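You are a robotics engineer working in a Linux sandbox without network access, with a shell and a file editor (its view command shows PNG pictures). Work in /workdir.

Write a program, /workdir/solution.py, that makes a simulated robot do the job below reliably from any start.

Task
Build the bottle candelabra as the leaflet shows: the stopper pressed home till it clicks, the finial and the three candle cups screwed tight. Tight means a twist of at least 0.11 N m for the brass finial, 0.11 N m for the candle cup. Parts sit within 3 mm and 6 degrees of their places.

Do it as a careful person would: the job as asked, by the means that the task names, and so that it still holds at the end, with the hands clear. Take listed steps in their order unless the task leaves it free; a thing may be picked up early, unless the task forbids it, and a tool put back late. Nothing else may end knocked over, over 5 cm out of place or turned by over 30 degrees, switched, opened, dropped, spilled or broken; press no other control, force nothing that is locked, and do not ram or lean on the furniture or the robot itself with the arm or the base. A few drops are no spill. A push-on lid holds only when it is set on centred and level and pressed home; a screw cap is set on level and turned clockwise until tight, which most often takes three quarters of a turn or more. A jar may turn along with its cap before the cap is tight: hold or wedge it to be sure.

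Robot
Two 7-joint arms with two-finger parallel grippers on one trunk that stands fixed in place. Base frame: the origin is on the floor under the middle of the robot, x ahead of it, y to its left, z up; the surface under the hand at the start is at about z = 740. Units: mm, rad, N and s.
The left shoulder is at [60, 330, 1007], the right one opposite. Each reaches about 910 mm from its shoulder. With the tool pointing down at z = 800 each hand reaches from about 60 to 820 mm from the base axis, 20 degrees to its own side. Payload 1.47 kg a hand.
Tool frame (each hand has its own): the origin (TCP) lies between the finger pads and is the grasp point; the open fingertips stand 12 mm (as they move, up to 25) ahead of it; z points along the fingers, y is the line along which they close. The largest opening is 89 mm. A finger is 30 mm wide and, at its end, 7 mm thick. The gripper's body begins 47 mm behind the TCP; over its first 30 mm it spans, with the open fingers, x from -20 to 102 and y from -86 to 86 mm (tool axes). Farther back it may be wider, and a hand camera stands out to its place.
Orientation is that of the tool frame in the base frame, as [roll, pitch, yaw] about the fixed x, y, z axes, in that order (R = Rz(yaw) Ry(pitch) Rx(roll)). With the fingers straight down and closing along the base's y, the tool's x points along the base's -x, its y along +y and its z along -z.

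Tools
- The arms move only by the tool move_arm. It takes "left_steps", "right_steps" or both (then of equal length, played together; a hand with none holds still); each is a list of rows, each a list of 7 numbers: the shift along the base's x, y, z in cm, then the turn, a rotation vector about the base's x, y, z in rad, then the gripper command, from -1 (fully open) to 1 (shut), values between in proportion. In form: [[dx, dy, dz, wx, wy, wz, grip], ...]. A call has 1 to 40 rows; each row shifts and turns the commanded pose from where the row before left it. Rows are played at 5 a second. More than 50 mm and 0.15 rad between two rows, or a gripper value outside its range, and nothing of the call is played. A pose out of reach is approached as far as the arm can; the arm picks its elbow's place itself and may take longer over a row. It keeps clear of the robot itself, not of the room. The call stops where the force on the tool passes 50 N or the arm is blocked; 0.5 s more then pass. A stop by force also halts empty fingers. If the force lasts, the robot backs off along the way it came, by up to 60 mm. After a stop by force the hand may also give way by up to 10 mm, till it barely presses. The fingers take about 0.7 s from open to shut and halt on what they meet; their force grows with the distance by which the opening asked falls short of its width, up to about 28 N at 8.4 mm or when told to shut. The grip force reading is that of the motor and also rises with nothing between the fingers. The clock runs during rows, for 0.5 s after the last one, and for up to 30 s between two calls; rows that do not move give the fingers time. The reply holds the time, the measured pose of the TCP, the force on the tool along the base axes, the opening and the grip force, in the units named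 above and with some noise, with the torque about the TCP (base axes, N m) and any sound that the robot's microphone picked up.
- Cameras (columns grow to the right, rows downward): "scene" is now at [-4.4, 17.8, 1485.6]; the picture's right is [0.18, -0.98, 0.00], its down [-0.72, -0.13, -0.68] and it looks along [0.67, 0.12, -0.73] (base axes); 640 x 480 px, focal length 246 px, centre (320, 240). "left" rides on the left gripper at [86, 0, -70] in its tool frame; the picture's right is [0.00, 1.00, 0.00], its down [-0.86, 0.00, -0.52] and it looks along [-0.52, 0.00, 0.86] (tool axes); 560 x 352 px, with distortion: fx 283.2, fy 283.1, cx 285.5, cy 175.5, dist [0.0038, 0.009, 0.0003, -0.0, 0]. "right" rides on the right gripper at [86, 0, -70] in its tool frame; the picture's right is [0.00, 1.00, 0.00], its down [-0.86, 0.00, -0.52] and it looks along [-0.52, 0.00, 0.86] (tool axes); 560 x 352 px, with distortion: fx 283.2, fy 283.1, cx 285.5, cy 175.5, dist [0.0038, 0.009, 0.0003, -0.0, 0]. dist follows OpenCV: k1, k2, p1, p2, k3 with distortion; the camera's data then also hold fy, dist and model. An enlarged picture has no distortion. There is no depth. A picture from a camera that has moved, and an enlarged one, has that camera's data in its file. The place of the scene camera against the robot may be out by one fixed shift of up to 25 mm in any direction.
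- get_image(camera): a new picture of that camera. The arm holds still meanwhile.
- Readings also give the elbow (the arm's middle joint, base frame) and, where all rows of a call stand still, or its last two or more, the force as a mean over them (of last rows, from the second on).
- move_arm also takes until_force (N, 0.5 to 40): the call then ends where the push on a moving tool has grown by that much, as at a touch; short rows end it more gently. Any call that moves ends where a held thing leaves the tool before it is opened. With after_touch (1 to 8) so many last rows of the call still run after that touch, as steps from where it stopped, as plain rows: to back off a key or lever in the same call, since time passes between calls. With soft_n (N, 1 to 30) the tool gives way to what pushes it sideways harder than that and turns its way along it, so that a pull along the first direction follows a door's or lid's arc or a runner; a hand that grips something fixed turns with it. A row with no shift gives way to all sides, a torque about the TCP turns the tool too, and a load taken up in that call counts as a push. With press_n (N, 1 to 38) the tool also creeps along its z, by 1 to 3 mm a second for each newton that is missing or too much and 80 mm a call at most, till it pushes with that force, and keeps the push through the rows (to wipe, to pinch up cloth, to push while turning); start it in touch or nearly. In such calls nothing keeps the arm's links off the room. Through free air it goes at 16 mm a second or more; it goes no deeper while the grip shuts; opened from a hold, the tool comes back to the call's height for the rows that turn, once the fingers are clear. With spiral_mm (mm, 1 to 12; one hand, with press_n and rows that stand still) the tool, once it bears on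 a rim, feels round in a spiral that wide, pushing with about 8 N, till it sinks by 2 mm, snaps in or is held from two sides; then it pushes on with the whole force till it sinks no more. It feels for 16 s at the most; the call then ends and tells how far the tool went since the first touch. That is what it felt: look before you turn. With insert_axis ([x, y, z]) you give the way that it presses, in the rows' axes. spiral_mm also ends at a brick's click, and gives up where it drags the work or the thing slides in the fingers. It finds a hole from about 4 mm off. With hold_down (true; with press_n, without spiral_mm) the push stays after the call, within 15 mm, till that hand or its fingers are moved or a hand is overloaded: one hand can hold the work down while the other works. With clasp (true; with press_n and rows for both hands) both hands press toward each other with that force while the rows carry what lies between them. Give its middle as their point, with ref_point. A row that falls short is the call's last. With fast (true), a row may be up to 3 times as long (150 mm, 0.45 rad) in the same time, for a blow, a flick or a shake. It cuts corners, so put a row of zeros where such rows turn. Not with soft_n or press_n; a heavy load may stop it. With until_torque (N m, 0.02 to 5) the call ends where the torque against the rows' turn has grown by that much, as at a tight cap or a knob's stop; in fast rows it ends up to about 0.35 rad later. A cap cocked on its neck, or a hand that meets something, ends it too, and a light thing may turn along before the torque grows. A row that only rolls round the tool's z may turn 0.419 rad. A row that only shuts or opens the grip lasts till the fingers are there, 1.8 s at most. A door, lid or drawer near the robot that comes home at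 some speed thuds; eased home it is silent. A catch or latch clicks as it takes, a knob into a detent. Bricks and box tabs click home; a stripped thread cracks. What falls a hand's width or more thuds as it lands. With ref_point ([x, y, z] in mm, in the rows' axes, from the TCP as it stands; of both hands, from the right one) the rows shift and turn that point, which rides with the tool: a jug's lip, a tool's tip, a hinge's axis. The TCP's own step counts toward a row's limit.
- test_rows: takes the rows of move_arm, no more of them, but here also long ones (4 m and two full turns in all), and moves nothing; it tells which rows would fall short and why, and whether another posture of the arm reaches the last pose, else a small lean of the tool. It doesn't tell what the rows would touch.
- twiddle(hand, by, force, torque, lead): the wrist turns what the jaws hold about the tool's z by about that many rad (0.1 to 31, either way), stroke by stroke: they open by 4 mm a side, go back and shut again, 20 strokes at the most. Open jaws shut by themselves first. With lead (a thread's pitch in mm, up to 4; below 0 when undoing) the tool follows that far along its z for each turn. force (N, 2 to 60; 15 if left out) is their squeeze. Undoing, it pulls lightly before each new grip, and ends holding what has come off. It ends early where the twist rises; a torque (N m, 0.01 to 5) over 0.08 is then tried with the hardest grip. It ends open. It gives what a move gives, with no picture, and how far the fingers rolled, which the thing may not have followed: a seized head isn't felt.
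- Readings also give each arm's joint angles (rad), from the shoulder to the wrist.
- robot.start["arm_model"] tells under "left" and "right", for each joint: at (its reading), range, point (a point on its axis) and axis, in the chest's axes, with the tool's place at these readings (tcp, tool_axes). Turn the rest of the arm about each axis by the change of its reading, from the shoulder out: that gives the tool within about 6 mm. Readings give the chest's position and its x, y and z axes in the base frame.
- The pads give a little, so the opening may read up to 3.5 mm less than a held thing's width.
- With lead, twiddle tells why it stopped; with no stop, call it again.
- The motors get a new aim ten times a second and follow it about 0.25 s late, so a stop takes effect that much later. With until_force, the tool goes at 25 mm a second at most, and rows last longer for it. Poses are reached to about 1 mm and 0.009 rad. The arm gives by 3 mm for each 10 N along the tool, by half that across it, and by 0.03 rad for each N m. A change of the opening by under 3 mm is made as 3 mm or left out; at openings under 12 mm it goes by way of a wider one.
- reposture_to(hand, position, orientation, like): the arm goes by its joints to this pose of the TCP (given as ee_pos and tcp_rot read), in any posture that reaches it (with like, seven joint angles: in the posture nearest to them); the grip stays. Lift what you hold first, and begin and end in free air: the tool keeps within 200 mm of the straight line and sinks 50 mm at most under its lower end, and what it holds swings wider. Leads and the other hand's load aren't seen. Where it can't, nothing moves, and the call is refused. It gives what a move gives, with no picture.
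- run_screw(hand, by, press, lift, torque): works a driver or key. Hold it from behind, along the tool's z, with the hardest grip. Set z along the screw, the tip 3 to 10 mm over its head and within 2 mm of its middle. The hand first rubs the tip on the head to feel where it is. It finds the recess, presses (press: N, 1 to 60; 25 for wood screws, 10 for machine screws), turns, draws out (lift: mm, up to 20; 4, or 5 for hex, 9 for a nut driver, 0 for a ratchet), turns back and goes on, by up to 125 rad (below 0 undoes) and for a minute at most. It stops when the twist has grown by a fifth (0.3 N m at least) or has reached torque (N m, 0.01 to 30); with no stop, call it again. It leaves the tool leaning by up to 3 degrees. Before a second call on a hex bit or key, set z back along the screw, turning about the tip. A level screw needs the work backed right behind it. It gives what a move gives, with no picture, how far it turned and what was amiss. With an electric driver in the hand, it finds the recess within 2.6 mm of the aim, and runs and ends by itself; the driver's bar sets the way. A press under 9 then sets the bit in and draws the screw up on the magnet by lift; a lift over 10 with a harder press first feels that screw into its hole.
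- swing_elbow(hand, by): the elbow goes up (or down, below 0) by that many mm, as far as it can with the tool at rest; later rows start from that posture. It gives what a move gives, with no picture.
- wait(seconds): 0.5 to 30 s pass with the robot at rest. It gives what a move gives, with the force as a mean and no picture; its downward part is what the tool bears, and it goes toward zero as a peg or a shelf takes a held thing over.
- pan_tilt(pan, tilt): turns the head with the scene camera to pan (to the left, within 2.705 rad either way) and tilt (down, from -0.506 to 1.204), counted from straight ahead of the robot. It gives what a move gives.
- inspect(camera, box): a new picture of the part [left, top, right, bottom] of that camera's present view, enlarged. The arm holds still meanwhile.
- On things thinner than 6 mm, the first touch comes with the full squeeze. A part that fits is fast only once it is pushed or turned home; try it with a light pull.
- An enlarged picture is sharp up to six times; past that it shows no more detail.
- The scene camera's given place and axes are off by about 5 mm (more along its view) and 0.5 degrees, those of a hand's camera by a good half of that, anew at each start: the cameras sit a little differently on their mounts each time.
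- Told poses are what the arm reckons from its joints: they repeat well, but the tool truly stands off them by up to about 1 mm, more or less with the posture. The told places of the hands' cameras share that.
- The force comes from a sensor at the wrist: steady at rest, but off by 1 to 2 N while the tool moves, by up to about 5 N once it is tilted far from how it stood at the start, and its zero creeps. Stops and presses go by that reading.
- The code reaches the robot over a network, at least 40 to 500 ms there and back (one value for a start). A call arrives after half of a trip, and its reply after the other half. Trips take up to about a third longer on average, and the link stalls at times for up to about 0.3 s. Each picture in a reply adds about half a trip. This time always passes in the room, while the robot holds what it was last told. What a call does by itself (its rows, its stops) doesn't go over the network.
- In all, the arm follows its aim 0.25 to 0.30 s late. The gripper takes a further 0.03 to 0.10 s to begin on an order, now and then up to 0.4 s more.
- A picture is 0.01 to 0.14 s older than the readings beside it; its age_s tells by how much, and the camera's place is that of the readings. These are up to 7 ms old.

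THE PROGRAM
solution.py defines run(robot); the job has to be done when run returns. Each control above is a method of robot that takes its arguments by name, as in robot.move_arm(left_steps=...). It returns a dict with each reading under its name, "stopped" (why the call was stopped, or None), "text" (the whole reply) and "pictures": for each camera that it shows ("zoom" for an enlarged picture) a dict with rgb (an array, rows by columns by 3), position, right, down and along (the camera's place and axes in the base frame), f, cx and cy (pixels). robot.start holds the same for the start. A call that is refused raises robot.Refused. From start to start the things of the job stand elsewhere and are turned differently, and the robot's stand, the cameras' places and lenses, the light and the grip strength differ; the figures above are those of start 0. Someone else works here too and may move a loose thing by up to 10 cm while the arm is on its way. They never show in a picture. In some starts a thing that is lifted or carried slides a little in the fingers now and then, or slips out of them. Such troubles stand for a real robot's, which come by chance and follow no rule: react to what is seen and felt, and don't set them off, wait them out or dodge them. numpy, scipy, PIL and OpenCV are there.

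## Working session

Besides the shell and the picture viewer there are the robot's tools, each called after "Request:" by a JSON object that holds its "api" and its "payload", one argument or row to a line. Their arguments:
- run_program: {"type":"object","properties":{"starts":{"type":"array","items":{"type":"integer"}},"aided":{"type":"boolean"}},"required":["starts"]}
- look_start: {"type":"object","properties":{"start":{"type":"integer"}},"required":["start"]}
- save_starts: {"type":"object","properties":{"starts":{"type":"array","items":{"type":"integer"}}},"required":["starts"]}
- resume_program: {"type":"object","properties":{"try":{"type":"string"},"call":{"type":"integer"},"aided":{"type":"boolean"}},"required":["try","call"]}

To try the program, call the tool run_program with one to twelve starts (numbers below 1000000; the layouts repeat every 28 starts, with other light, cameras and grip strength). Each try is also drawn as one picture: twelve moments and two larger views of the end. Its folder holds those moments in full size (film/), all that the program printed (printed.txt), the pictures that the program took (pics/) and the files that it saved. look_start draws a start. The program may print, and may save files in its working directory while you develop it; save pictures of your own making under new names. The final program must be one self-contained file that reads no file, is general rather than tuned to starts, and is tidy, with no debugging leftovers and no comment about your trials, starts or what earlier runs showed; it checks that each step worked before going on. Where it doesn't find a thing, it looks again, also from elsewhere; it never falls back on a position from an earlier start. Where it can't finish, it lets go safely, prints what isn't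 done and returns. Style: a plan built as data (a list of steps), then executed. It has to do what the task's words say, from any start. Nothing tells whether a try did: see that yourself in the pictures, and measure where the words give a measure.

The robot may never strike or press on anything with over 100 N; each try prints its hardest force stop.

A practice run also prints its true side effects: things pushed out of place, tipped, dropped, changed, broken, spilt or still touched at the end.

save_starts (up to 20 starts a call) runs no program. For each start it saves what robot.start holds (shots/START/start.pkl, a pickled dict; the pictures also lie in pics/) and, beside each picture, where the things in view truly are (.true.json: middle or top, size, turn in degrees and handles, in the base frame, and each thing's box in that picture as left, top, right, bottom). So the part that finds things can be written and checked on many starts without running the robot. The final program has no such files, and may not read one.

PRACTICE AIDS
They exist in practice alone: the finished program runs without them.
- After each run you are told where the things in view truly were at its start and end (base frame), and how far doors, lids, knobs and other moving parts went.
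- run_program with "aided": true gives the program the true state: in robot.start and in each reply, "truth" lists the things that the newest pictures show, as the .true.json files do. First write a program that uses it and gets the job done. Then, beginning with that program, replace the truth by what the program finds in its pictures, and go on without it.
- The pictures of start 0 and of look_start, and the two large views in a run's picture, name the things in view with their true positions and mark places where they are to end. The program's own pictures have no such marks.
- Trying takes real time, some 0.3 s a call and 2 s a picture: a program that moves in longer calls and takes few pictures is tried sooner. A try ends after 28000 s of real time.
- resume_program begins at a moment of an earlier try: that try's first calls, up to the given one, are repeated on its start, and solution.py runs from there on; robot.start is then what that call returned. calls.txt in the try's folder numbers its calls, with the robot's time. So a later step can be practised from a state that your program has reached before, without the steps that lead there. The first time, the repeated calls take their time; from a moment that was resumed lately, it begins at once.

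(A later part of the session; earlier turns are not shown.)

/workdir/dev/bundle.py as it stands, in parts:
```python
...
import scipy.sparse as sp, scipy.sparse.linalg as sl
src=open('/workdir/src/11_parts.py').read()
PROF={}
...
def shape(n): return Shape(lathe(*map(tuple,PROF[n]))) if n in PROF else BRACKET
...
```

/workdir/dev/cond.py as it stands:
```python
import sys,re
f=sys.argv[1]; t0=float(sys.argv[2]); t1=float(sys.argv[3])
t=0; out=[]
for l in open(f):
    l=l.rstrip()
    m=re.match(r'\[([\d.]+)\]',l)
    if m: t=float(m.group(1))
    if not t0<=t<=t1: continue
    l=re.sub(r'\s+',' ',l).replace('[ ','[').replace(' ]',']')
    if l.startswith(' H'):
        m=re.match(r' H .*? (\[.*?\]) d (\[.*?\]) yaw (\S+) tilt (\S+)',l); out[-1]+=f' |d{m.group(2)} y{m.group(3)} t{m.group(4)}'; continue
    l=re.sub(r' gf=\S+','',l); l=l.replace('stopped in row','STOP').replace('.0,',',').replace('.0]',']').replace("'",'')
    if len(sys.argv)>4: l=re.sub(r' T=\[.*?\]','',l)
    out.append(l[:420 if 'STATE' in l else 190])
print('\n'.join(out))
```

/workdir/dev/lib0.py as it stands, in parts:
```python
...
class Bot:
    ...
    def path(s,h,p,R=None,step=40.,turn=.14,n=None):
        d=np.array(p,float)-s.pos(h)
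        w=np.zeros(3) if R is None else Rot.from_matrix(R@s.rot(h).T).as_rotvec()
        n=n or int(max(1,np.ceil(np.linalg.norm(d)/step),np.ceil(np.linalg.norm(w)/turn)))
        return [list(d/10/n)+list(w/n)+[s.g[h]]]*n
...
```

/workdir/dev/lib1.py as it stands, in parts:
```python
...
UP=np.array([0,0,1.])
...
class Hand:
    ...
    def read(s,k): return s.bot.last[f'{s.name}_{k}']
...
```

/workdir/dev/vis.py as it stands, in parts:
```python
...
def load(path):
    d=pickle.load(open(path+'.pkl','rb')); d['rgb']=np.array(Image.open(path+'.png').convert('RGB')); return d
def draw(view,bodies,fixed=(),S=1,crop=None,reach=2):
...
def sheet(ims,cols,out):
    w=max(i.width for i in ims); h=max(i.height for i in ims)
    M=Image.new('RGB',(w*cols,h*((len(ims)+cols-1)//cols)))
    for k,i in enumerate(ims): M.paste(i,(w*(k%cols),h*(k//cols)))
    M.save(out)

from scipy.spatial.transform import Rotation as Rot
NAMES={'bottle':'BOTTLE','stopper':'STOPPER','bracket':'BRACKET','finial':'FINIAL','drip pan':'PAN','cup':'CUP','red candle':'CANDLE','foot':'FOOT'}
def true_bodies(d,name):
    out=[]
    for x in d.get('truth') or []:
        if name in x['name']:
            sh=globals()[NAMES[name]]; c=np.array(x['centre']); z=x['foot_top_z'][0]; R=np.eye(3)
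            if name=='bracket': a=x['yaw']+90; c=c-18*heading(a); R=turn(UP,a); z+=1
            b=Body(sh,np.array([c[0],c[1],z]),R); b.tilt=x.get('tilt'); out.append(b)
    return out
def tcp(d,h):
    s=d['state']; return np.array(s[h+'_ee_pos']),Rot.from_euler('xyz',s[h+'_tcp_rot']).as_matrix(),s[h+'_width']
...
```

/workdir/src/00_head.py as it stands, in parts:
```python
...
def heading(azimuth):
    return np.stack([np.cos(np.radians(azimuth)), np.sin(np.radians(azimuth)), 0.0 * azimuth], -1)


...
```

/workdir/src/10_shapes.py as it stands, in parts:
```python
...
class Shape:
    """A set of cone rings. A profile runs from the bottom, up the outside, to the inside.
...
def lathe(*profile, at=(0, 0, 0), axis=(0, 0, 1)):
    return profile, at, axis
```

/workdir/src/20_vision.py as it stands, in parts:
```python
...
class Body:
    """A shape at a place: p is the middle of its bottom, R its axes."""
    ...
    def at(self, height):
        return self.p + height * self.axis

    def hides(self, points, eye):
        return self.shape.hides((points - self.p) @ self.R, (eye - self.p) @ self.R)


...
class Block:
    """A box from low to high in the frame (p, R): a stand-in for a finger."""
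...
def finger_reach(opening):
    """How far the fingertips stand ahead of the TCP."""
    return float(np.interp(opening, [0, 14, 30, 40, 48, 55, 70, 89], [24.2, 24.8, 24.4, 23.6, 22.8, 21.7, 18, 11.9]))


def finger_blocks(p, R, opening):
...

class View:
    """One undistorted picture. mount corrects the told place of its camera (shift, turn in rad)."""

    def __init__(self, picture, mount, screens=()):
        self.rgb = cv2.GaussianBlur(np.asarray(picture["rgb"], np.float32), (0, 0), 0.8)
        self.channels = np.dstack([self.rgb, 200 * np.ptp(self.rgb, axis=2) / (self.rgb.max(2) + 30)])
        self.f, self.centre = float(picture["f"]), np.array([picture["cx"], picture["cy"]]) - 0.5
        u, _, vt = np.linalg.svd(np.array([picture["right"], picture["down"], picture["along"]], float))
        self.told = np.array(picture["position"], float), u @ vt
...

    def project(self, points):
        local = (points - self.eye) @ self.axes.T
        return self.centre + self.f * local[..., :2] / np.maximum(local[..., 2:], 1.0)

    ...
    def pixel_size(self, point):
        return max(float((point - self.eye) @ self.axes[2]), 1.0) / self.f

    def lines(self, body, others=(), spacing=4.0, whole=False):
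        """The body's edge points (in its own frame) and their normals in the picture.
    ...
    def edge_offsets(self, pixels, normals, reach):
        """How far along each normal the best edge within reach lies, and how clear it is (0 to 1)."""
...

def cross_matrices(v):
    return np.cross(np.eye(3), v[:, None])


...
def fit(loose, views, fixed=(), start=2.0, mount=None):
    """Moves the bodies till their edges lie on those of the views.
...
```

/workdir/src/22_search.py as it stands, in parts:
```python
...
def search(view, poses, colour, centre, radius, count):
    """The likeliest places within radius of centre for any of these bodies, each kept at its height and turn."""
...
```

View /tmp/a.png

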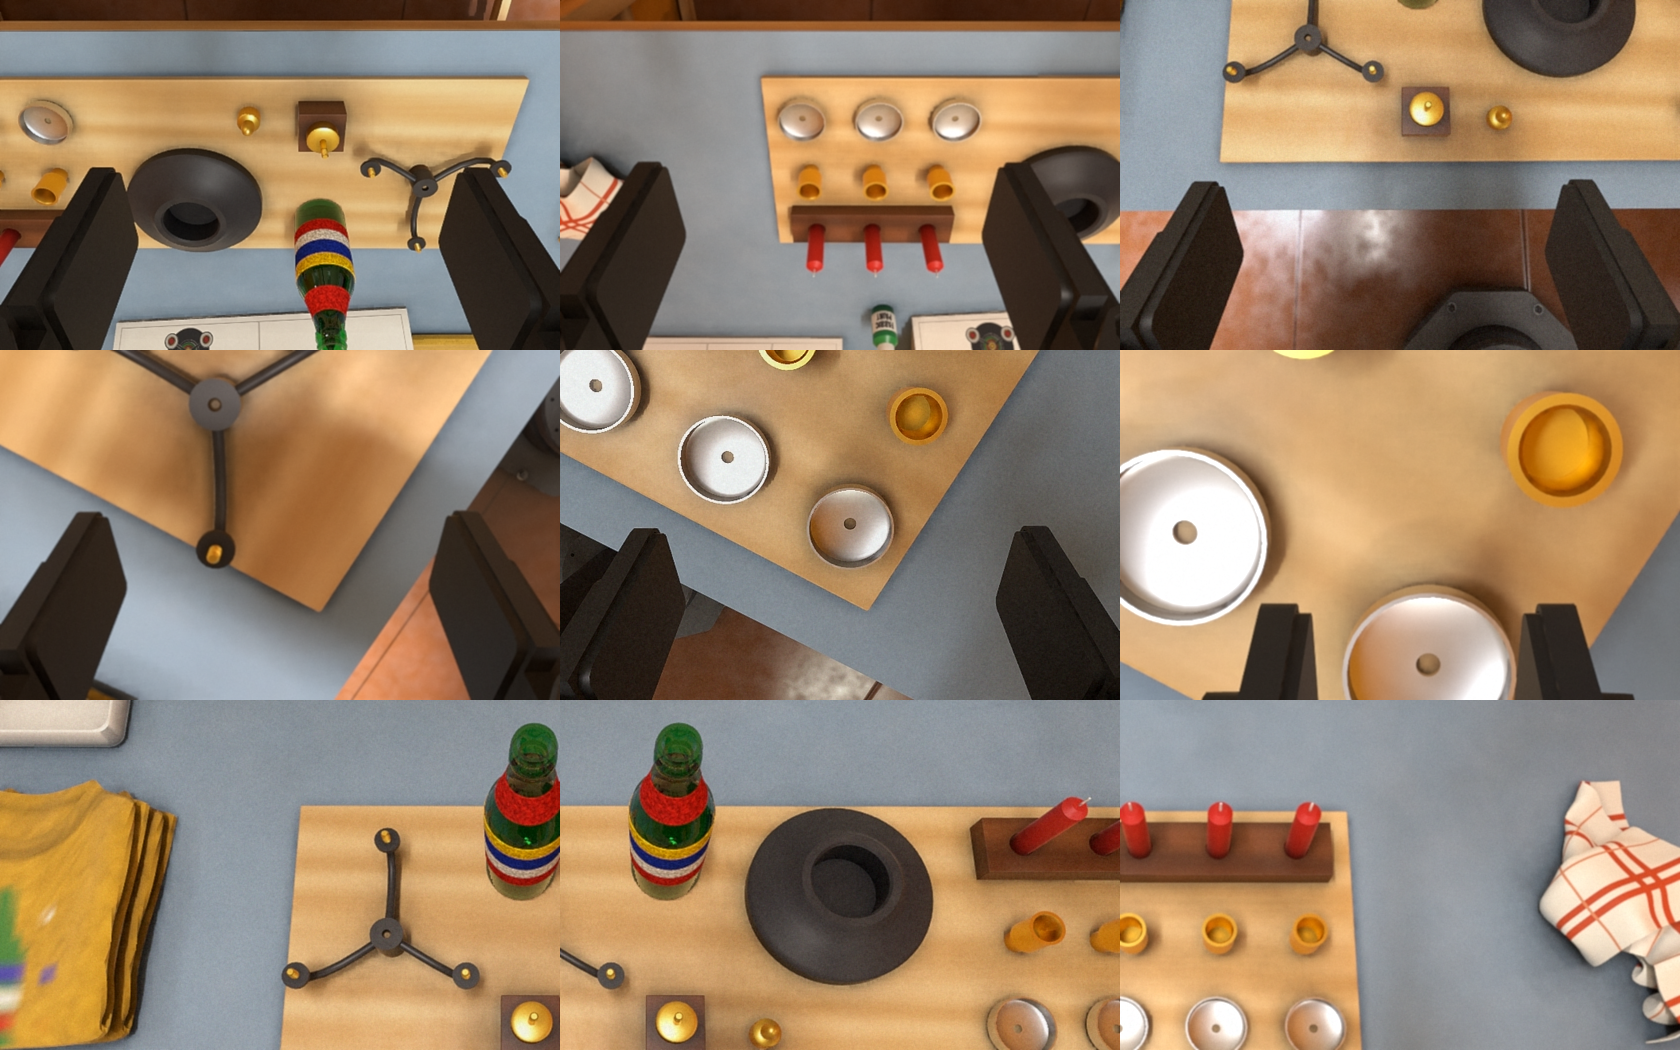

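```bash
cd /workdir; cp src/20_vision.py dev/old_vision.py; python3 - <<'E'
s=open('src/20_vision.py').read()
a=s.index('class View:'); b=s.index('    def project(')
s=s[:a]+'''def fingertips(opening):
    """The straight edges of both fingertips, in the tool frame."""
    edges = []
    for side in (-1, 1):
        for ends in FINGER_EDGES:
            a, b = (np.array([x, side * (opening / 2 + y), finger_reach(opening) + z]) for x, y, z in ends)
            edges.append(lathe((0.01, 0, 0), (0.01, np.linalg.norm(b - a), 0), (0, 0, 0), at=a, axis=b - a))
    return Shape(*edges)


class View:
    """One undistorted picture. mount corrects the told place of its camera, in the camera's own axes."""

    def __init__(self, picture, mount, screens=()):
        self.rgb = cv2.GaussianBlur(np.asarray(picture["rgb"], np.float32), (0, 0), 0.8)
        self.channels = np.dstack([self.rgb, 200 * np.ptp(self.rgb, axis=2) / (self.rgb.max(2) + 30)])
        self.f, self.centre = float(picture["f"]), np.array([picture["cx"], picture["cy"]]) - 0.5
        u, _, vt = np.linalg.svd(np.array([picture["right"], picture["down"], picture["along"]], float))
        self.eye = np.array(picture["position"], float) + mount[0] @ u @ vt
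        self.axes = mount[1] @ u @ vt
        self.screens = list(screens)

'''+s[b:]
a=s.index('def cross_matrices')
s=s[:a]+'''def fit(view, body, slack, others=(), start=1.5):
    """The body, moved till its edges lie on those of the view; its match is the share of them that was found.

    slack tells how far it may be off: sideways, in height, in lean and in yaw.
    The edges are first sought within start, then nearer and nearer.
    """
    side, height, lean, yaw = slack
    spread = np.array([side, side, height, *np.radians([lean, lean, yaw])])
    size = view.pixel_size(body.middle)
    widest = float(np.clip(start / size, 2.5, 30))
    moved = np.zeros(6)
    for reach in np.round(2 * np.geomspace(widest, 1.8, 5 + int(widest / 5))) / 2:
        own, normals = view.lines(body, others)
        if len(own) < 8:
            return replace(body, match=0.0)
        arms = own @ body.R.T
        local = (body.p + arms - view.eye) @ view.axes.T
        offsets, clear = view.edge_offsets(view.project(body.p + arms), normals, reach)
        by_shift = np.c_[normals, -(normals * local[:, :2]).sum(1) / local[:, 2]] * view.f / local[:, 2:] @ view.axes
        matrix = np.c_[by_shift, np.cross(arms - body.shape.height / 2 * body.axis, by_shift)]
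        noise = np.hypot(0.4, 0.08 / size) * np.sqrt(max(len(own), 20) / 20)
        step = np.zeros(6)
        for width in (0.6 * reach, 0.4 * reach, 0.3 * reach):
            weighted = matrix.T * clear / (1 + ((offsets - matrix @ step) / width) ** 2) ** 2 / noise ** 2
            step = np.linalg.solve(weighted @ matrix + np.diag(spread ** -2.0), weighted @ offsets - moved / spread ** 2)
        moved += step
        hits = (np.abs(offsets - matrix @ step) < 1.0) & (clear > 0.4)
        body = body.turned(Rotation.from_rotvec(step[3:]).as_matrix(), body.middle).shifted(step[:3])
    return replace(body, match=float(hits.sum() / max(len(hits), 25)))


def best_fit(view, body, slack, others=(), start=1.5):
    """Like fit, but from several places round about: rims have double edges that one start may mix up."""
    best = fit(view, body, slack, others, start)
    for shift in start * 0.7 * np.r_[heading(np.arange(0, 360, 60)), [UP, -UP]]:
        if best.match > 0.92:
            break
        other = fit(view, body.shifted(shift * [1, 1, min(slack[1], 1)]), slack, others, start)
        if other.match > best.match + 0.03:
            best = other
    return best


'''
s=s.replace('''    def hides(self, points, eye):
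        return self.shape.hides''','''    def shifted(self, shift):
        return replace(self, p=self.p + shift)

    def turned(self, R, about):
        return replace(self, p=about + R @ (self.p - about), R=R @ self.R)

    def hides(self, points, eye):
        return self.shape.hides''')
open('src/20_vision.py','w').write(s)
s=open('src/11_parts.py').read()
s+='''FINGER_EDGES = [((-11, 0, -0.5), (11, 0, -0.5)), ((-15, 0, -33), (-15, 0, -4)), ((15, 7, -16), (15, 7, -3)),
                ((15, 2.5, 0), (15, 6.5, 0))]


'''
s=s.replace("0)))\n\n\nFINGER","0)))\nFINGER")
open('src/11_parts.py','w').write(s)
E
cat >> dev/vis.py <<'E'
NOMOUNT=(np.zeros(3),np.eye(3))
E
cat > /tmp/t7.py <<'E'
import sys,time; sys.path.insert(0,'dev')
from vis import *
import vis
E=np.array(FINGER_EDGES,float); data=[]
for st in (0,2,3,4,5,6,7,8,9,10,11,12):
  for h in ('left','right'):
    for k in range(4):
        d=load(f'runs/022_start{st}/f{k}_{h}'); data.append((st,h,k,View(d,NOMOUNT),tcp(d,h)))
def fitall(ks,show=False):
    res={}
    for st,h,k,v,(p,R,w) in data:
        if k not in ks: continue
        sh=fingertips(w); b=Body(sh,p,R); 
        if (st,h) in POSE: t,Q=POSE[st,h]; b=fit(v,Body(sh,p+R@t,R@Q),(1,1,.15,.15),start=1)
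        else: b=best_fit(v,b,(3,3,.3,.3),start=5)
        res[st,h,k]=((b.p-p)@R,R.T@b.R,b.match,b,v)
    return res
POSE={}
res=fitall((2,)); POSE={(s,h):r[:2] for (s,h,k),r in res.items()}
for it in range(6):
    res=fitall((0,2,3)); A=[[] for _ in E]; 
    mean=np.mean([r[0] for (s,h,k),r in res.items() if k==2],0)
    for (s,h,k),(t,Q,m,b,v) in res.items():
        own,n=v.lines(b); P=b.p+own@b.R.T; o,c=v.edge_offsets(v.project(P),n,3); w=[x[4][2] for x in data if x[:3]==(s,h,k)][0]
        q=np.c_[own[:,0],abs(own[:,1])-w/2,own[:,2]-finger_reach(w)]
        D=E[:,1]-E[:,0]; tt=np.clip(((q[:,None]-E[:,0])*D).sum(2)/(D**2).sum(1),0,1); e=np.linalg.norm(q[:,None]-E[:,0]-tt[...,None]*D,axis=2).argmin(1)
        G=np.stack([((v.project(P+.1*b.R[:,i])-v.project(P))*n).sum(1)*10 for i in range(3)],1); G[:,1]*=np.sign(own[:,1])
        for j in range(len(E)): A[j].append(np.c_[G,o,c][e==j])
    for j in range(len(E)):
        a=np.concatenate(A[j]); w=a[:,4]/(1+a[:,3]**2); w/=w.sum(); d=np.linalg.solve(a[:,:3].T*w@a[:,:3]+.5*np.eye(3),a[:,:3].T*w@a[:,3]); E[j]+=d
    vis.FINGER_EDGES[:]=[tuple(map(tuple,e)) for e in E]
    print(it,np.mean([r[2] for r in res.values()]).round(2),mean,np.round(E.mean(1),2).tolist())
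for st,h in POSE:
    print(st,h,*[f"{res[st,h,k][0]}{res[st,h,k][2]:.2f}" for k in (0,2,3)],np.degrees(Rot.from_matrix(res[st,h,2][1]).as_rotvec()))
sheet([draw(res[k][4],[res[k][3]]) for k in ((4,'right',0),(5,'left',2),(7,'right',3))],3,'/tmp/a.png')
E
python3 /tmp/t7.py
```

```text
0 0.71 [ 0.96  0.14 -1.22] [[0.03, -0.1, -0.65], [-15.02, -0.03, -18.5], [15.11, 7.0, -9.56], [14.98, 4.47, -0.02]]
1 0.84 [ 1.02  0.14 -1.27] [[0.04, -0.17, -0.73], [-15.03, -0.04, -18.51], [15.14, 7.02, -9.56], [14.94, 4.43, -0.04]]
2 0.85 [ 1.03  0.14 -1.3 ] [[0.04, -0.18, -0.75], [-15.05, -0.05, -18.52], [15.14, 7.03, -9.56], [14.94, 4.39, -0.08]]
3 0.86 [ 1.04  0.14 -1.31] [[0.03, -0.18, -0.74], [-15.06, -0.05, -18.53], [15.14, 7.04, -9.56], [14.95, 4.34, -0.13]]
4 0.86 [ 1.04  0.14 -1.31] [[0.02, -0.17, -0.73], [-15.07, -0.04, -18.54], [15.13, 7.05, -9.56], [14.97, 4.3, -0.18]]
5 0.86 [ 1.05  0.14 -1.31] [[0.02, -0.17, -0.72], [-15.08, -0.04, -18.55], [15.12, 7.05, -9.55], [14.98, 4.27, -0.23]]
0 left [ 4.82 -1.33 -2.89]0.48 [ 4.6  -0.57 -3.23]0.92 [ 4.44 -0.5  -3.63]0.95 [0.04 0.07 0.  ]
0 right [ 2.96  0.22 -2.78]0.11 [ 2.62  0.32 -2.56]0.91 [ 2.71  0.21 -3.64]0.97 [-0.07  0.07 -0.01]
2 left [0.6  2.96 0.17]0.93 [ 0.14  1.81 -0.33]0.92 [ 0.12  1.84 -1.42]1.00 [-0.09  0.04 -0.04]
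2 right [ 0.29 -2.83  1.56]0.91 [ 0.69 -1.58  1.18]0.88 [ 0.5  -1.65  0.67]0.97 [-0.1   0.03 -0.04]
3 left [-1.45 -2.2  -2.17]0.39 [-2.   -2.83 -2.23]0.91 [-1.79 -2.83 -3.33]0.95 [ 0.28  0.03 -0.19]
3 right [ 1.28  1.93 -2.2 ]0.90 [ 0.62  3.43 -2.66]0.89 [ 0.84  3.42 -3.54]0.98 [-0.26  0.02  0.1 ]
4 left [ 0.88 -0.37 -1.44]0.16 [ 1.37 -0.16 -0.78]0.94 [ 1.43 -0.01 -1.7 ]0.98 [ 0.18 -0.   -0.06]
4 right [ 2.56 -1.45 -2.44]0.18 [ 3.3  -1.53 -2.84]0.90 [ 3.43 -1.53 -3.83]0.98 [-0.19  0.04  0.2 ]
5 left [ 2.7  -1.19  0.66]0.42 [ 3.41 -0.89  0.64]0.92 [ 3.53 -0.7  -0.63]0.98 [ 0.18  0.04 -0.08]
5 right [ 1.8   0.3  -5.42]0.93 [ 1.04 -0.48 -5.44]0.92 [ 1.3  -0.4  -6.68]0.99 [ 0.24  0.09 -0.19]
6 left [-0.27  1.14 -1.57]0.91 [ 1.09  1.28 -0.64]0.90 [ 1.13  1.11 -1.62]0.96 [ 0.21 -0.02 -0.05]
6 right [ 0.01 -0.5  -0.41]0.91 [-0.83 -0.19 -0.55]0.91 [-0.55 -0.55 -1.72]0.99 [ 0.    0.1  -0.02]
7 left [ 3.44 -0.73 -5.93]0.35 [ 3.59 -1.72 -6.42]0.89 [ 3.61 -1.35 -7.35]0.94 [ 0.12  0.03 -0.08]
7 right [ 0.18  1.99 -2.62]0.92 [ 1.19  2.92 -2.15]0.91 [ 1.22  2.89 -2.9 ]0.98 [-0.1   0.08 -0.01]
8 left [ 2.39  1.5  -3.71]0.92 [ 2.32  0.38 -3.76]0.90 [ 2.4   0.49 -4.72]0.99 [ 0.09  0.06 -0.06]
8 right [-1.36 -2.44  3.34]0.84 [-0.78 -1.33  3.34]0.92 [-0.74 -1.45  2.48]0.94 [ 0.02 -0.09 -0.05]
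9 left [-0.8   1.1  -3.66]0.91 [-2.07  0.26 -4.01]0.90 [-2.01  0.31 -4.83]0.99 [ 0.07  0.04 -0.07]
9 right [ 0.24  0.91 -3.5 ]0.89 [ 0.9   1.32 -2.9 ]0.90 [ 0.9   1.34 -3.69]0.98 [-0.08  0.04  0.07]
10 left [-1.71  0.29  1.79]0.91 [-0.82  0.78  2.  ]0.92 [-0.69  0.81  1.06]0.98 [-0.26  0.03  0.23]
10 right [0.76 0.4  4.3 ]0.90 [-0.27  0.48  3.86]0.89 [-0.24  0.59  3.02]0.99 [-0.08  0.01  0.17]
11 left [0.39 0.97 2.8 ]0.52 [1.43 0.4  2.1 ]0.91 [1.54 0.68 1.34]0.99 [ 0.16  0.14 -0.12]
11 right [ 7.    1.18 -4.61]0.90 [ 6.23  1.77 -4.78]0.90 [ 6.28  1.71 -5.53]0.98 [-0.25  0.15  0.11]
12 left [-0.26 -0.62  0.03]0.92 [-0.67 -1.45  0.01]0.90 [-0.56 -1.51 -1.05]0.97 [-0.07  0.05 -0.03]
12 right [-2.52 -0.21  0.99]0.37 [-2.02  0.95  0.71]0.89 [-2.23  0.94  0.1 ]1.00 [-0.07  0.07 -0.06]
```

View /tmp/a.png

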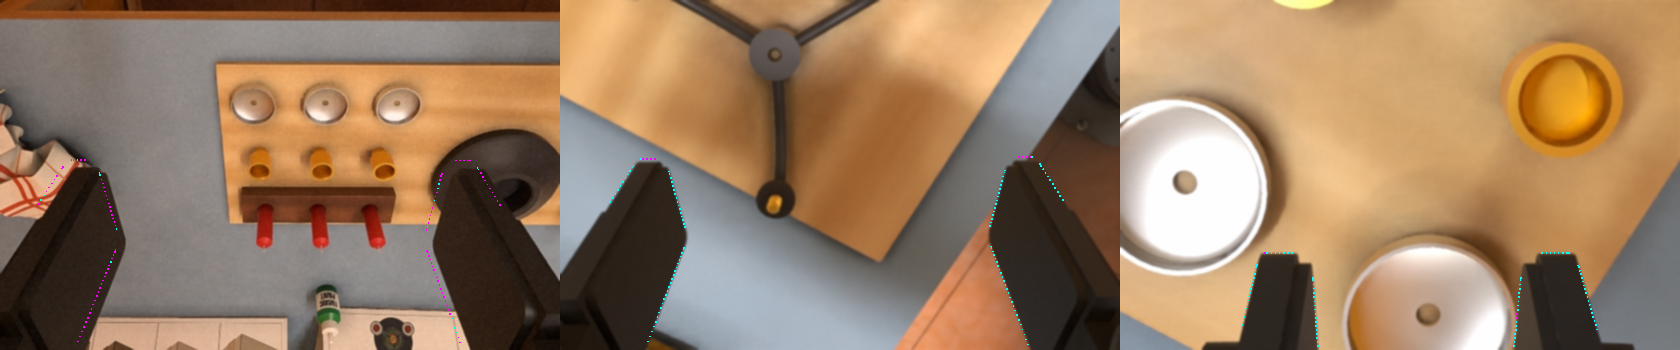

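```bash
cd /workdir; cat > /tmp/t8.py <<'E'
import sys,time; sys.path.insert(0,'dev')
from vis import *
for st,h in ((2,'left'),(3,'right'),(9,'left')):
    for k in range(4):
        d=load(f'runs/022_start{st}/f{k}_{h}'); p,R,w=tcp(d,h); print(st,h,k,(d['position']-p)@R,np.round(np.array(d['along'])@R*1000),np.round(np.array(d['right'])@R*1000),w,d['f'],d['cx'],d['cy'],d['age_s'],d['state']['time'])
for st in (2,3):
  for n,h in (('bottle_pre0','left'),('stopper_grip','left'),('stopper_hover','left'),('pan0_pre0','right'),('pan0_aside','right')):
    d=load(f'runs/020_start{st}/{n}'); p,R,w=tcp(d,h); print(st,n,(d['position']-p)@R,np.round(np.array(d['along'])@R*1000),np.round(np.array(d['right'])@R*1000),w)
E
python3 /tmp/t8.py
```

```text
2 left 0 [ 86.3    0.64 -69.9 ] [-516.    0.  856.] [   1. 1000.    0.] 88.8 408.4 280.6 94.6 0.046 0.0
2 left 1 [ 86.62  -0.75 -69.76] [-519.    1.  855.] [   1. 1000.   -1.] 88.8 408.4 280.6 94.6 0.031 10.8
2 left 2 [ 85.99  -0.63 -70.22] [-518.    1.  855.] [   1. 1000.   -1.] 88.8 408.4 280.6 94.6 0.05 16.6
2 left 3 [ 86.01  -0.55 -70.42] [-519.    1.  855.] [   1. 1000.   -1.] 29.6 826.1 281.3 161.9 0.041 18.9
3 right 0 [ 86.46  -1.01 -71.07] [-515.   -0.  857.] [   1. 1000.    1.] 88.9 408.4 280.6 94.6 0.025 0.0
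3 right 1 [ 86.77   0.89 -70.97] [-518.   -0.  855.] [   2. 1000.    1.] 88.9 408.4 280.6 94.6 0.03 10.7
3 right 2 [ 85.99   0.59 -71.28] [-518.   -1.  855.] [   0. 1000.    1.] 88.9 408.4 280.6 94.6 0.043 18.2
3 right 3 [ 86.03   0.64 -71.16] [-518.   -1.  855.] [   0. 1000.    1.] 29.6 826.1 281.3 161.9 0.041 20.7
9 left 0 [ 86.7    0.78 -70.1 ] [-516.   -1.  856.] [  -3. 1000.   -1.] 88.9 408.4 280.6 94.6 0.041 0.0
9 left 1 [ 86.18  -0.73 -70.2 ] [-518.   -0.  855.] [  -2. 1000.   -1.] 88.9 408.4 280.6 94.6 0.029 10.8
9 left 2 [ 85.55  -0.24 -70.28] [-518.    0.  855.] [  -1. 1000.   -1.] 88.9 408.4 280.6 94.6 0.039 16.7
9 left 3 [ 85.48  -0.24 -70.09] [-518.    1.  855.] [  -1. 1000.   -1.] 29.7 826.1 281.3 161.9 0.04 19.1
2 bottle_pre0 [ 85.94  -0.54 -69.9 ] [-517.    1.  856.] [   1. 1000.   -1.] 60.0
2 stopper_grip [ 85.8   -0.92 -70.13] [-517.    3.  856.] [   2. 1000.   -2.] 29.6
2 stopper_hover [ 85.61  -0.61 -70.1 ] [-517.    2.  856.] [   0. 1000.   -3.] 29.6
2 pan0_pre0 [ 86.95   0.69 -70.54] [-518.   -1.  855.] [   1. 1000.    2.] 69.6
2 pan0_aside [ 87.02   0.52 -70.48] [-518.   -0.  855.] [   1. 1000.    1.] 47.2
3 bottle_pre0 [ 86.27  -0.95 -70.17] [-517.    1.  856.] [   1. 1000.   -1.] 60.0
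3 stopper_grip [ 86.19  -0.94 -70.13] [-517.    1.  856.] [   1. 1000.   -1.] 29.6
3 stopper_hover [ 86.11  -0.99 -70.23] [-517.    1.  856.] [   1. 1000.   -1.] 29.6
3 pan0_pre0 [ 85.69   0.57 -70.66] [-519.   -0.  855.] [  -0. 1000.    0.] 69.5
3 pan0_aside [ 86.54   0.29 -71.06] [-519.    1.  855.] [   1. 1000.   -0.] 47.1
```

```bash
cd /workdir; python3 - <<'E'
s=open('src/20_vision.py').read()
s=s.replace('''    """One undistorted picture. mount corrects the told place of its camera, in the camera's own axes."""

    def __init__(self, picture, mount, screens=()):''','''    """One undistorted picture, taken from eye; the rows of axes are its right, down and along."""

    def __init__(self, picture, eye, axes, screens=()):''')
a=s.index("        u, _, vt = np.linalg.svd"); b=s.index("    def project(")
s=s[:a]+"        self.eye, self.axes, self.screens = eye, axes, list(screens)\n\n"+s[b:]
open('src/20_vision.py','w').write(s)
E
cat >> dev/vis.py <<'E'
NOMINAL=(np.array([86.,0,-70]),np.array([[0,1,0],[-.856,0,-.517],[-.517,0,.856]])/np.array([[1],[np.hypot(.856,.517)],[np.hypot(.856,.517)]]))
def hview(d,h,cam=NOMINAL,fingers=True):
    p,R,w=tcp(d,h); return View(d,p+R@cam[0],cam[1]@R.T,finger_blocks(p,R,w) if fingers else ())
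def calib(d,h,cam=NOMINAL):
    p,R,w=tcp(d,h); v=hview(d,h,cam,False); b=best_fit(v,Body(fingertips(w),p,R),(3,3,.3,.3),start=5)
    return ((v.eye-b.p)@b.R,v.axes@b.R),b.match
E
sed -i 's/^FINGER_EDGES.*/FINGER_EDGES = [((-11, -0.15, -0.7), (11, -0.15, -0.7)), ((-15.1, 0, -33), (-15.1, 0, -4)),/; s/^                ((15, 2.5, 0), (15, 6.5, 0))\]/                ((15.1, 7.05, -16), (15.1, 7.05, -3)), ((15, 2.3, -0.2), (15, 6.3, -0.2))]/' src/11_parts.py
cat > /tmp/t7.py <<'E'
import sys,time; sys.path.insert(0,'dev')
from vis import *
CAM={}; A=[]
for st in (0,2,3,4,5,6,7,8,9,10,11,12):
  for h in ('left','right'):
    r=[calib(load(f'runs/022_start{st}/f{k}_{h}'),h) for k in range(4)]; CAM[st,h]=r[3][0]
    P=np.array([-5,0,20.]); o=[ (np.linalg.inv(c[1])@(NOMINAL[1]@(P-NOMINAL[0]))+c[0]-P) for c,m in r]; A.append(o)
    if st<7: print(st,h,*[f"{x}{m:.2f}" for x,(c,m) in zip(o,r)])
A=np.array(A); print(np.median(A,0),np.median(A-A[:,3:],0),np.std(A[:,2]-A[:,3],0),A[:,3].std(0))
pickle.dump(CAM,open('dev/cams.pkl','wb'))
E
python3 /tmp/t7.py
cat > /tmp/t6.py <<'E'
import sys,time; sys.path.insert(0,'dev')
from vis import *
ims=[]; CAM=pickle.load(open('dev/cams.pkl','rb'))
for st in (2,3,4):
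  for n,nm,h in (('bottle','bottle','left'),('stopper','stopper','left'),('bracket','bracket','left'),('finial','finial','left'),('pan0','drip pan','right'),('cup0','cup','right'),('can0','red candle','right')):
    out=[]
    for stage in ('pre0','grip'):
        d=load(f'runs/020_start{st}/{n}_{stage}'); p,R,w=tcp(d,h); v=hview(d,h,CAM[st,h])
        if nm=='stopper': v.screens.append(Block(np.array([575,205,749.]),np.eye(3),(-22,-22,0),(22,22,24.3)))
        T=min(true_bodies(d,nm),key=lambda b:np.linalg.norm(b.middle-p+UP*40)); T.p[2]-=.4*(T.p[2]==749); g=replace(T,p=T.p+[3,-2,0]); t=time.time()
        f=search(v,[g],COL[NAMES[nm]],g.middle,12,3); s0=f[0].match if f else 0; b=f[0] if f else g
        b=best_fit(v,b,(2,2,1,3 if nm=='bracket' else .01))
        out.append(f'm={b.match:.2f} err={b.p-T.p} lean={b.lean:.1f}/{T.tilt}')
    print(st,f'{n:8s}',*out,f'tool={(b.at(b.shape.height*.7)-p)@R}')
E
python3 /tmp/t6.py
```

```text
0 left [-3.92  1.11  3.23]0.92 [-3.92  1.1   3.24]0.91 [-3.94  1.1   3.22]0.92 [-3.83  1.09  3.84]0.94
0 right [-1.93 -1.24  1.97]0.91 [-1.95 -1.26  1.91]0.94 [-1.94 -1.25  1.87]0.91 [-2.11 -1.19  2.95]0.97
2 left [-0.2  -2.3  -0.01]0.94 [-0.22 -2.31 -0.02]0.94 [-0.24 -2.31 -0.05]0.92 [-0.27 -2.26  0.85]1.00
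2 right [-0.23  2.03 -2.04]0.90 [-0.2   2.06 -2.07]0.92 [-0.19  2.06 -2.05]0.88 [-0.1   2.08 -1.48]0.97
3 left [2.41 1.86 2.06]0.87 [2.41 1.88 2.05]0.90 [2.37 1.87 2.  ]0.91 [2.11 1.85 3.14]0.96
3 right [-0.73 -2.99  1.21]0.89 [-0.71 -3.    1.22]0.90 [-0.73 -2.99  1.23]0.90 [-0.92 -2.94  2.26]0.98
4 left [-0.84  1.09  0.71]0.91 [-0.84  1.08  0.71]0.95 [-0.84  1.06  0.7 ]0.94 [-0.92  1.08  1.61]0.97
4 right [-2.02  0.39  2.18]0.90 [-1.99  0.38  2.17]0.96 [-1.98  0.37  2.18]0.90 [-2.08  0.38  3.1 ]0.98
5 left [-2.    0.8  -0.31]0.89 [-2.01  0.82 -0.26]0.91 [-2.05  0.79 -0.31]0.92 [-2.28  0.79  0.86]0.99
5 right [-0.94  0.03  4.34]0.92 [-0.92  0.02  4.33]0.91 [-0.92  0.02  4.3 ]0.91 [-1.25  0.04  5.56]0.99
6 left [-0.23 -1.24  1.12]0.91 [-0.24 -1.21  1.09]0.90 [-0.32 -1.23  1.04]0.90 [-0.39 -1.26  1.97]0.97
6 right [ 0.86  0.28 -0.37]0.91 [ 0.9   0.26 -0.32]0.91 [ 0.9   0.25 -0.31]0.90 [0.63 0.26 0.74]0.98
[[-0.27 -0.24  1.16]
 [-0.25 -0.24  1.16]
 [-0.29 -0.24  1.14]
 [-0.48 -0.23  2.12]] [[ 0.11  0.   -0.97]
 [ 0.11 -0.01 -0.95]
 [ 0.1  -0.01 -0.97]
 [ 0.    0.    0.  ]] [0.12 0.02 0.18] [2.04 1.38 2.65]
2 bottle   m=0.86 err=[-1.34  0.71 -0.32] lean=0.4/0 m=0.92 err=[-0.47  0.72 -0.27] lean=0.5/1 tool=[ 0.48 -0.11 51.46]
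2 stopper  m=0.95 err=[-0.55  0.4  -0.92] lean=0.3/0 m=0.93 err=[-1.26  1.94 -2.8 ] lean=0.4/0 tool=[-2.3   0.11 11.62]
2 bracket  m=0.95 err=[-0.55  0.95 -1.52] lean=0.2/0 m=0.84 err=[-0.25  0.79 -0.52] lean=0.7/0 tool=[32.73 -0.31 -3.59]
2 finial   m=0.95 err=[-0.28 -0.02 -0.77] lean=0.4/0 m=0.91 err=[ 0.1   0.47 -0.89] lean=0.4/0 tool=[ 1.42 -0.04  4.15]
2 pan0     m=1.00 err=[0.36 0.38 0.07] lean=0.0/0 m=0.97 err=[ 0.84 -0.03 -0.08] lean=0.1/0 tool=[-9.82 -0.   21.17]
2 cup0     m=0.95 err=[0.57 0.05 0.2 ] lean=0.1/0 m=0.98 err=[ 0.1   0.11 -0.46] lean=0.1/0 tool=[-8.41  0.05 19.83]
2 can0     m=0.97 err=[ 0.44 -0.15  0.71] lean=0.1/0 m=1.00 err=[ 0.39  0.37 -0.99] lean=0.3/0 tool=[-13.14   0.17  26.01]
3 bottle   m=0.83 err=[-0.52  1.13 -0.88] lean=0.2/0 m=0.85 err=[-0.39  1.03 -1.07] lean=0.2/0 tool=[ 1.02  0.08 52.15]
3 stopper  m=0.93 err=[-0.08  0.64 -1.19] lean=0.1/0 m=0.90 err=[-0.16  0.66 -1.31] lean=0.3/0 tool=[ 1.13  0.04 10.04]
3 bracket  m=0.93 err=[-0.58  0.97 -1.96] lean=0.1/0 m=0.84 err=[-0.86  1.11 -1.78] lean=0.2/0 tool=[32.78  0.09 -2.87]
3 finial   m=0.95 err=[-0.33  0.68 -1.08] lean=0.4/0 m=0.87 err=[-0.07 -0.56 -1.08] lean=0.3/0 tool=[ 1.6  -0.04  5.04]
3 pan0     m=1.00 err=[1.07 0.4  0.21] lean=0.1/0 m=0.97 err=[ 0.7   0.56 -0.21] lean=0.2/0 tool=[-11.07   0.01  20.66]
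3 cup0     m=0.93 err=[ 1.11  0.03 -0.21] lean=0.3/0 m=0.94 err=[ 1.25 -0.04 -0.6 ] lean=0.4/0 tool=[-9.17  0.03 19.51]
3 can0     m=0.87 err=[ 1.48 -0.12  0.59] lean=0.3/0 m=0.99 err=[ 0.85 -0.09 -0.37] lean=0.4/1 tool=[-13.76   0.05  24.66]
4 bottle   m=0.84 err=[-0.54  1.19 -0.52] lean=0.3/0 m=0.91 err=[-0.53  1.18 -0.19] lean=0.4/0 tool=[ 0.22  0.08 52.48]
4 stopper  m=0.96 err=[-0.45  0.86 -1.14] lean=0.1/0 m=0.92 err=[-0.6  -0.1  -1.02] lean=0.3/0 tool=[ 1.27 -0.06 10.05]
4 bracket  m=0.96 err=[-0.35  1.01 -1.82] lean=0.1/0 m=0.86 err=[-0.82  1.08 -1.49] lean=0.4/0 tool=[33.47  0.26 -2.86]
4 finial   m=0.94 err=[-0.41  1.01 -1.19] lean=0.3/0 m=0.91 err=[-0.13 -0.42 -0.61] lean=0.3/0 tool=[ 1.88 -0.06  4.78]
4 pan0     m=1.00 err=[ 1.53 -0.19 -0.59] lean=0.1/0 m=0.94 err=[ 0.84 -0.28 -0.52] lean=0.0/0 tool=[-10.33   0.    19.91]
4 cup0     m=0.94 err=[ 1.45 -0.43 -0.61] lean=0.1/0 m=0.98 err=[ 1.25 -1.31 -1.1 ] lean=0.1/0 tool=[-9.11  0.03 20.28]
4 can0     m=0.97 err=[ 1.39 -0.79  0.01] lean=0.2/0 m=0.92 err=[ 1.57 -2.14 -0.85] lean=1.8/2 tool=[-15.25   0.2   26.87]
```

```bash
cd /workdir; sed -i 's/((15, 2.3, -0.2), (15, 6.3, -0.2))/((15, 2.3, -1.3), (15, 6.3, -1.3))/' src/11_parts.py; sed -i 's/CAM\[st,h\]=r\[3\]\[0\]/CAM[st,h]=r[0][0]/' /tmp/t7.py; python3 /tmp/t7.py | tail -9
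cat > /tmp/t9.py <<'E'
import sys,time; sys.path.insert(0,'dev')
from vis import *
ims=[]; CAM=pickle.load(open('dev/cams.pkl','rb'))
TOP=[(14.9, 22, 1), (14.9, 32.5, 1), (12.6, 33.8, 0),(2.9, 33.8, 1), (2.9, 54.3, 0), (2, 55.8, 1), (0, 55.8, 0)]
for st in (2,3,4):
    d=load(f'runs/020_start{st}/stopper_hover'); v=hview(d,'left',CAM[st,'left']); T=true_bodies(d,'stopper')[0]
    b=best_fit(v,Body(Shape(lathe((0,22,0),*TOP)),T.p),(2,2,.5,.01),start=3); out=[]
    for r in np.arange(6,10.1,.25):
        sh=Shape(lathe((0,0,0),(r,0,1),(r,.01,0),(0,.02,0))); own,n=v.lines(replace(b,shape=sh),[b]); o,c=v.edge_offsets(v.project(b.p+own@b.R.T),n,2); out.append(np.mean(c*(abs(o)<1)))
    print(st,b.p-T.p,b.match,np.round(out,1))
    sh=Shape(lathe((0,0,0),(7,0,1),(8.4,2,0),(8.4,22,0),*TOP)); ims.append(draw(v,[replace(b,shape=sh)],S=2).crop((280,300,840,700)))
sheet(ims,3,'/tmp/a.png')
E
python3 /tmp/t9.py; grep -n "cup0\|twist" runs/020_start3/printed.txt | head -5 | cut -c1-100; python3 dev/cond.py runs/020_start3/printed.txt 296 325 | cut -c1-170
```

```text
6 left [-0.26 -1.24  1.1 ]0.99 [-0.26 -1.22  1.07]0.99 [-0.32 -1.23  1.05]0.98 [-0.4  -1.36  0.91]0.75
6 right [ 0.86  0.27 -0.36]1.00 [ 0.88  0.27 -0.34]1.00 [ 0.89  0.25 -0.34]0.99 [ 0.61  0.28 -0.34]0.61
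[[-0.28 -0.24  1.15]
 [-0.27 -0.24  1.13]
 [-0.29 -0.24  1.13]
 [-0.5  -0.26  1.11]] [[ 0.18  0.   -0.05]
 [ 0.19 -0.   -0.05]
 [ 0.2  -0.01 -0.06]
 [ 0.    0.    0.  ]] [0.12 0.08 0.22] [2.06 1.38 2.6 ]
2 [ 0.14  0.38 -0.13] 0.8531468531468531 [0.  0.  0.4 0.4 0.2 0.2 0.1 0.2 0.3 0.3 0.2 0.3 0.3 0.2 0.2 0.2 0.3]
3 [ 0.93 -1.73  2.92] 0.4603174603174603 [0.1 0.  0.1 0.3 0.5 0.2 0.2 0.2 0.3 0.3 0.3 0.2 0.2 0.3 0.2 0.3 0.2]
4 [-0.32 -0.08  0.59] 0.8732394366197183 [0.  0.1 0.4 0.4 0.2 0.2 0.2 0.3 0.3 0.3 0.2 0.2 0.2 0.2 0.2 0.2 0.2]
250:   look cup0_pre0 ([647.0, -75.0, 765.0], 0.0, 0)
280:   twist 0 0.03
289:   twist 1 -0.02
298:   twist 2 0.0
307:   twist 3 0.06
[296] to r p=[717.6 12.3 1011.7] e=[1.2 -0.9 0.8] az=30.1 t=42.3 F=[0.6 -0.5 -0.4] T=[0.03, 0.06, 0.13] w=25.8 |d[5.4 2.7 -26.7] y0.0 t0
[297] to r p=[743.1 28.2 1011.8] e=[0.7 0. 0.9] az=30.1 t=42.3 F=[0. -0.1 -0.4] T=[0.01, -0.01, 0.07] w=25.8 |d[4.9 2.8 -26.8] y0.0 t0
[297.8] to r p=[742.7 28.2 1009.7] e=[0.3 0. 0.8] az=30.1 t=42.3 F=[-0.1 -0.1 -0.5] T=[0, -0.02, 0.06] w=25.8 |d[5.3 2.8 -26.7] y0.0 t0
 off [-4.4 -3.2 42.9] -> [-5.3 -2.8 42.7] tilt 0
[298.8] to r p=[742.8 28.3 1004.8] e=[0.4 0.1 -0.1] az=30.1 t=42.3 F=[0. 0. -0.3] T=[-0.02, 0.02, 0.07] w=25.8 |d[5.2 2.7 -26.8] y0.0 t0
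[300.5] r p=[745.8 26.3 1005.8] e=[0.3 0.2 0.9] az=70.1 t=42.1 F=[0. -0.1 -0.6] T=[0.02, 0.02, 0.08] w=25.8 |d[2.2 5.7 -26.8] y40.0 t0
[302.1] to r p=[746. 26.9 998.7] e=[0.5 0.8 0.8] az=70.1 t=42.2 F=[-0.2 0.6 -0.7] T=[0, 0.04, 0.08] w=25.8 |d[2. 5.1 -26.7] y40.0 t0
[302.9] by r p=[745.6 26.3 998.3] e=[0.1 0.2 1.4] az=70.0 t=42.3 F=[-0.2 0.6 0.9] T=[0.06, 0.12, 0.07] w=25.8 |d[2.4 5.7 -26.3] y40.0 t0
[303.7] by r p=[745.6 26.1 998.1] e=[0.1 -0. 2.2] az=69.9 t=42.4 F=[0. 0.4 2.8] T=[0.12, 0.18, 0.07] w=25.8 |d[2.4 4.9 -27.1] y40.0 t0
[306.3] stroke r p=[742.1 30.9 996.9] e=[0.7 -0.9 1.2] az=-9.7 t=42.1 F=[-0.5 -0.8 2.3] T=[0.11, 0.11, 0.12] w=25.8 |d[5.9 -0.9 -26.9] y-40.0 t1
[307.3] grip r p=[742.2 32. 996.4] e=[0.8 0.2 0.7] az=-9.7 t=42.1 F=[0. -0.3 0.3] T=[0.04, 0.02, 0.09] w=38.0 |d[5.8 -2. -26.4] y-40.0 t2
 twist 0 0.03
[310.1] back r p=[746.1 26.7 996.4] e=[0.6 0.6 0.7] az=70.1 t=42.0 F=[0.3 0.5 0.] T=[-0.08, 0.05, 0.07] w=38.0 |d[1.9 2.3 -27.4] y-40.0 t3
[311.3] grip r p=[745.9 26.1 997.3] e=[0.4 -0. 1.6] az=70.0 t=42.0 F=[0.3 0.2 1.7] T=[0.08, 0.13, 0.05] w=25.5 |d[1.1 3.9 -28.3] y-39.0 t2
[313.9] stroke r p=[742.9 30. 997.8] e=[1.5 -1.8 2.3] az=-9.7 t=42.3 F=[0.9 -1.1 2.7] T=[0.03, 0.07, 0.09] w=25.5 |d[3.1 0. -27.8] y-119.0 t2
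[314.9] grip r p=[741.9 31.9 996.3] e=[0.5 0.1 0.8] az=-9.7 t=42.3 F=[0.1 -0.5 0.1] T=[0.07, 0.01, 0.11] w=37.6 |d[7.1 -3.9 -31.3] y-118.0 t6
 twist 1 -0.02
[317.5] back r p=[746. 25.7 997.3] e=[0.5 -0.4 1.8] az=70.3 t=42.4 F=[0. 0.2 -0.2] T=[0, 0.02, 0.05] w=37.6 |d[3. 3.3 -32.3] y-118.0 t6
[318.5] grip r p=[746.3 25.1 998.4] e=[0.8 -1. 2.9] az=70.4 t=42.6 F=[0.8 -0.6 2.2] T=[0.06, 0.14, 0.09] w=25.8 |d[0.7 3.9 -30.4] y-120.0 t3
[321.3] stroke r p=[743.7 29.5 998.1] e=[2.3 -2.3 2.9] az=-10.1 t=42.4 F=[2.2 -1.9 2.1] T=[0.01, -0.06, 0.1] w=25.1 |d[3.3 -0.5 -30.1] y157.0 t3
[322.3] grip r p=[742.1 31.7 996.3] e=[0.7 -0.1 1.1] az=-10.0 t=42.4 F=[0. -0.4 0.2] T=[0.06, 0, 0.1] w=37.6 |d[6.9 -4.7 -31.3] y157.0 t6
 twist 2 0.0
[324.9] back r p=[746.3 26.4 996.9] e=[0.8 0.3 1.7] az=70.3 t=42.2 F=[0.2 0.4 0.] T=[-0.02, 0.02, 0.05] w=37.6 |d[2.7 1.6 -31.9] y157.0 t6
```

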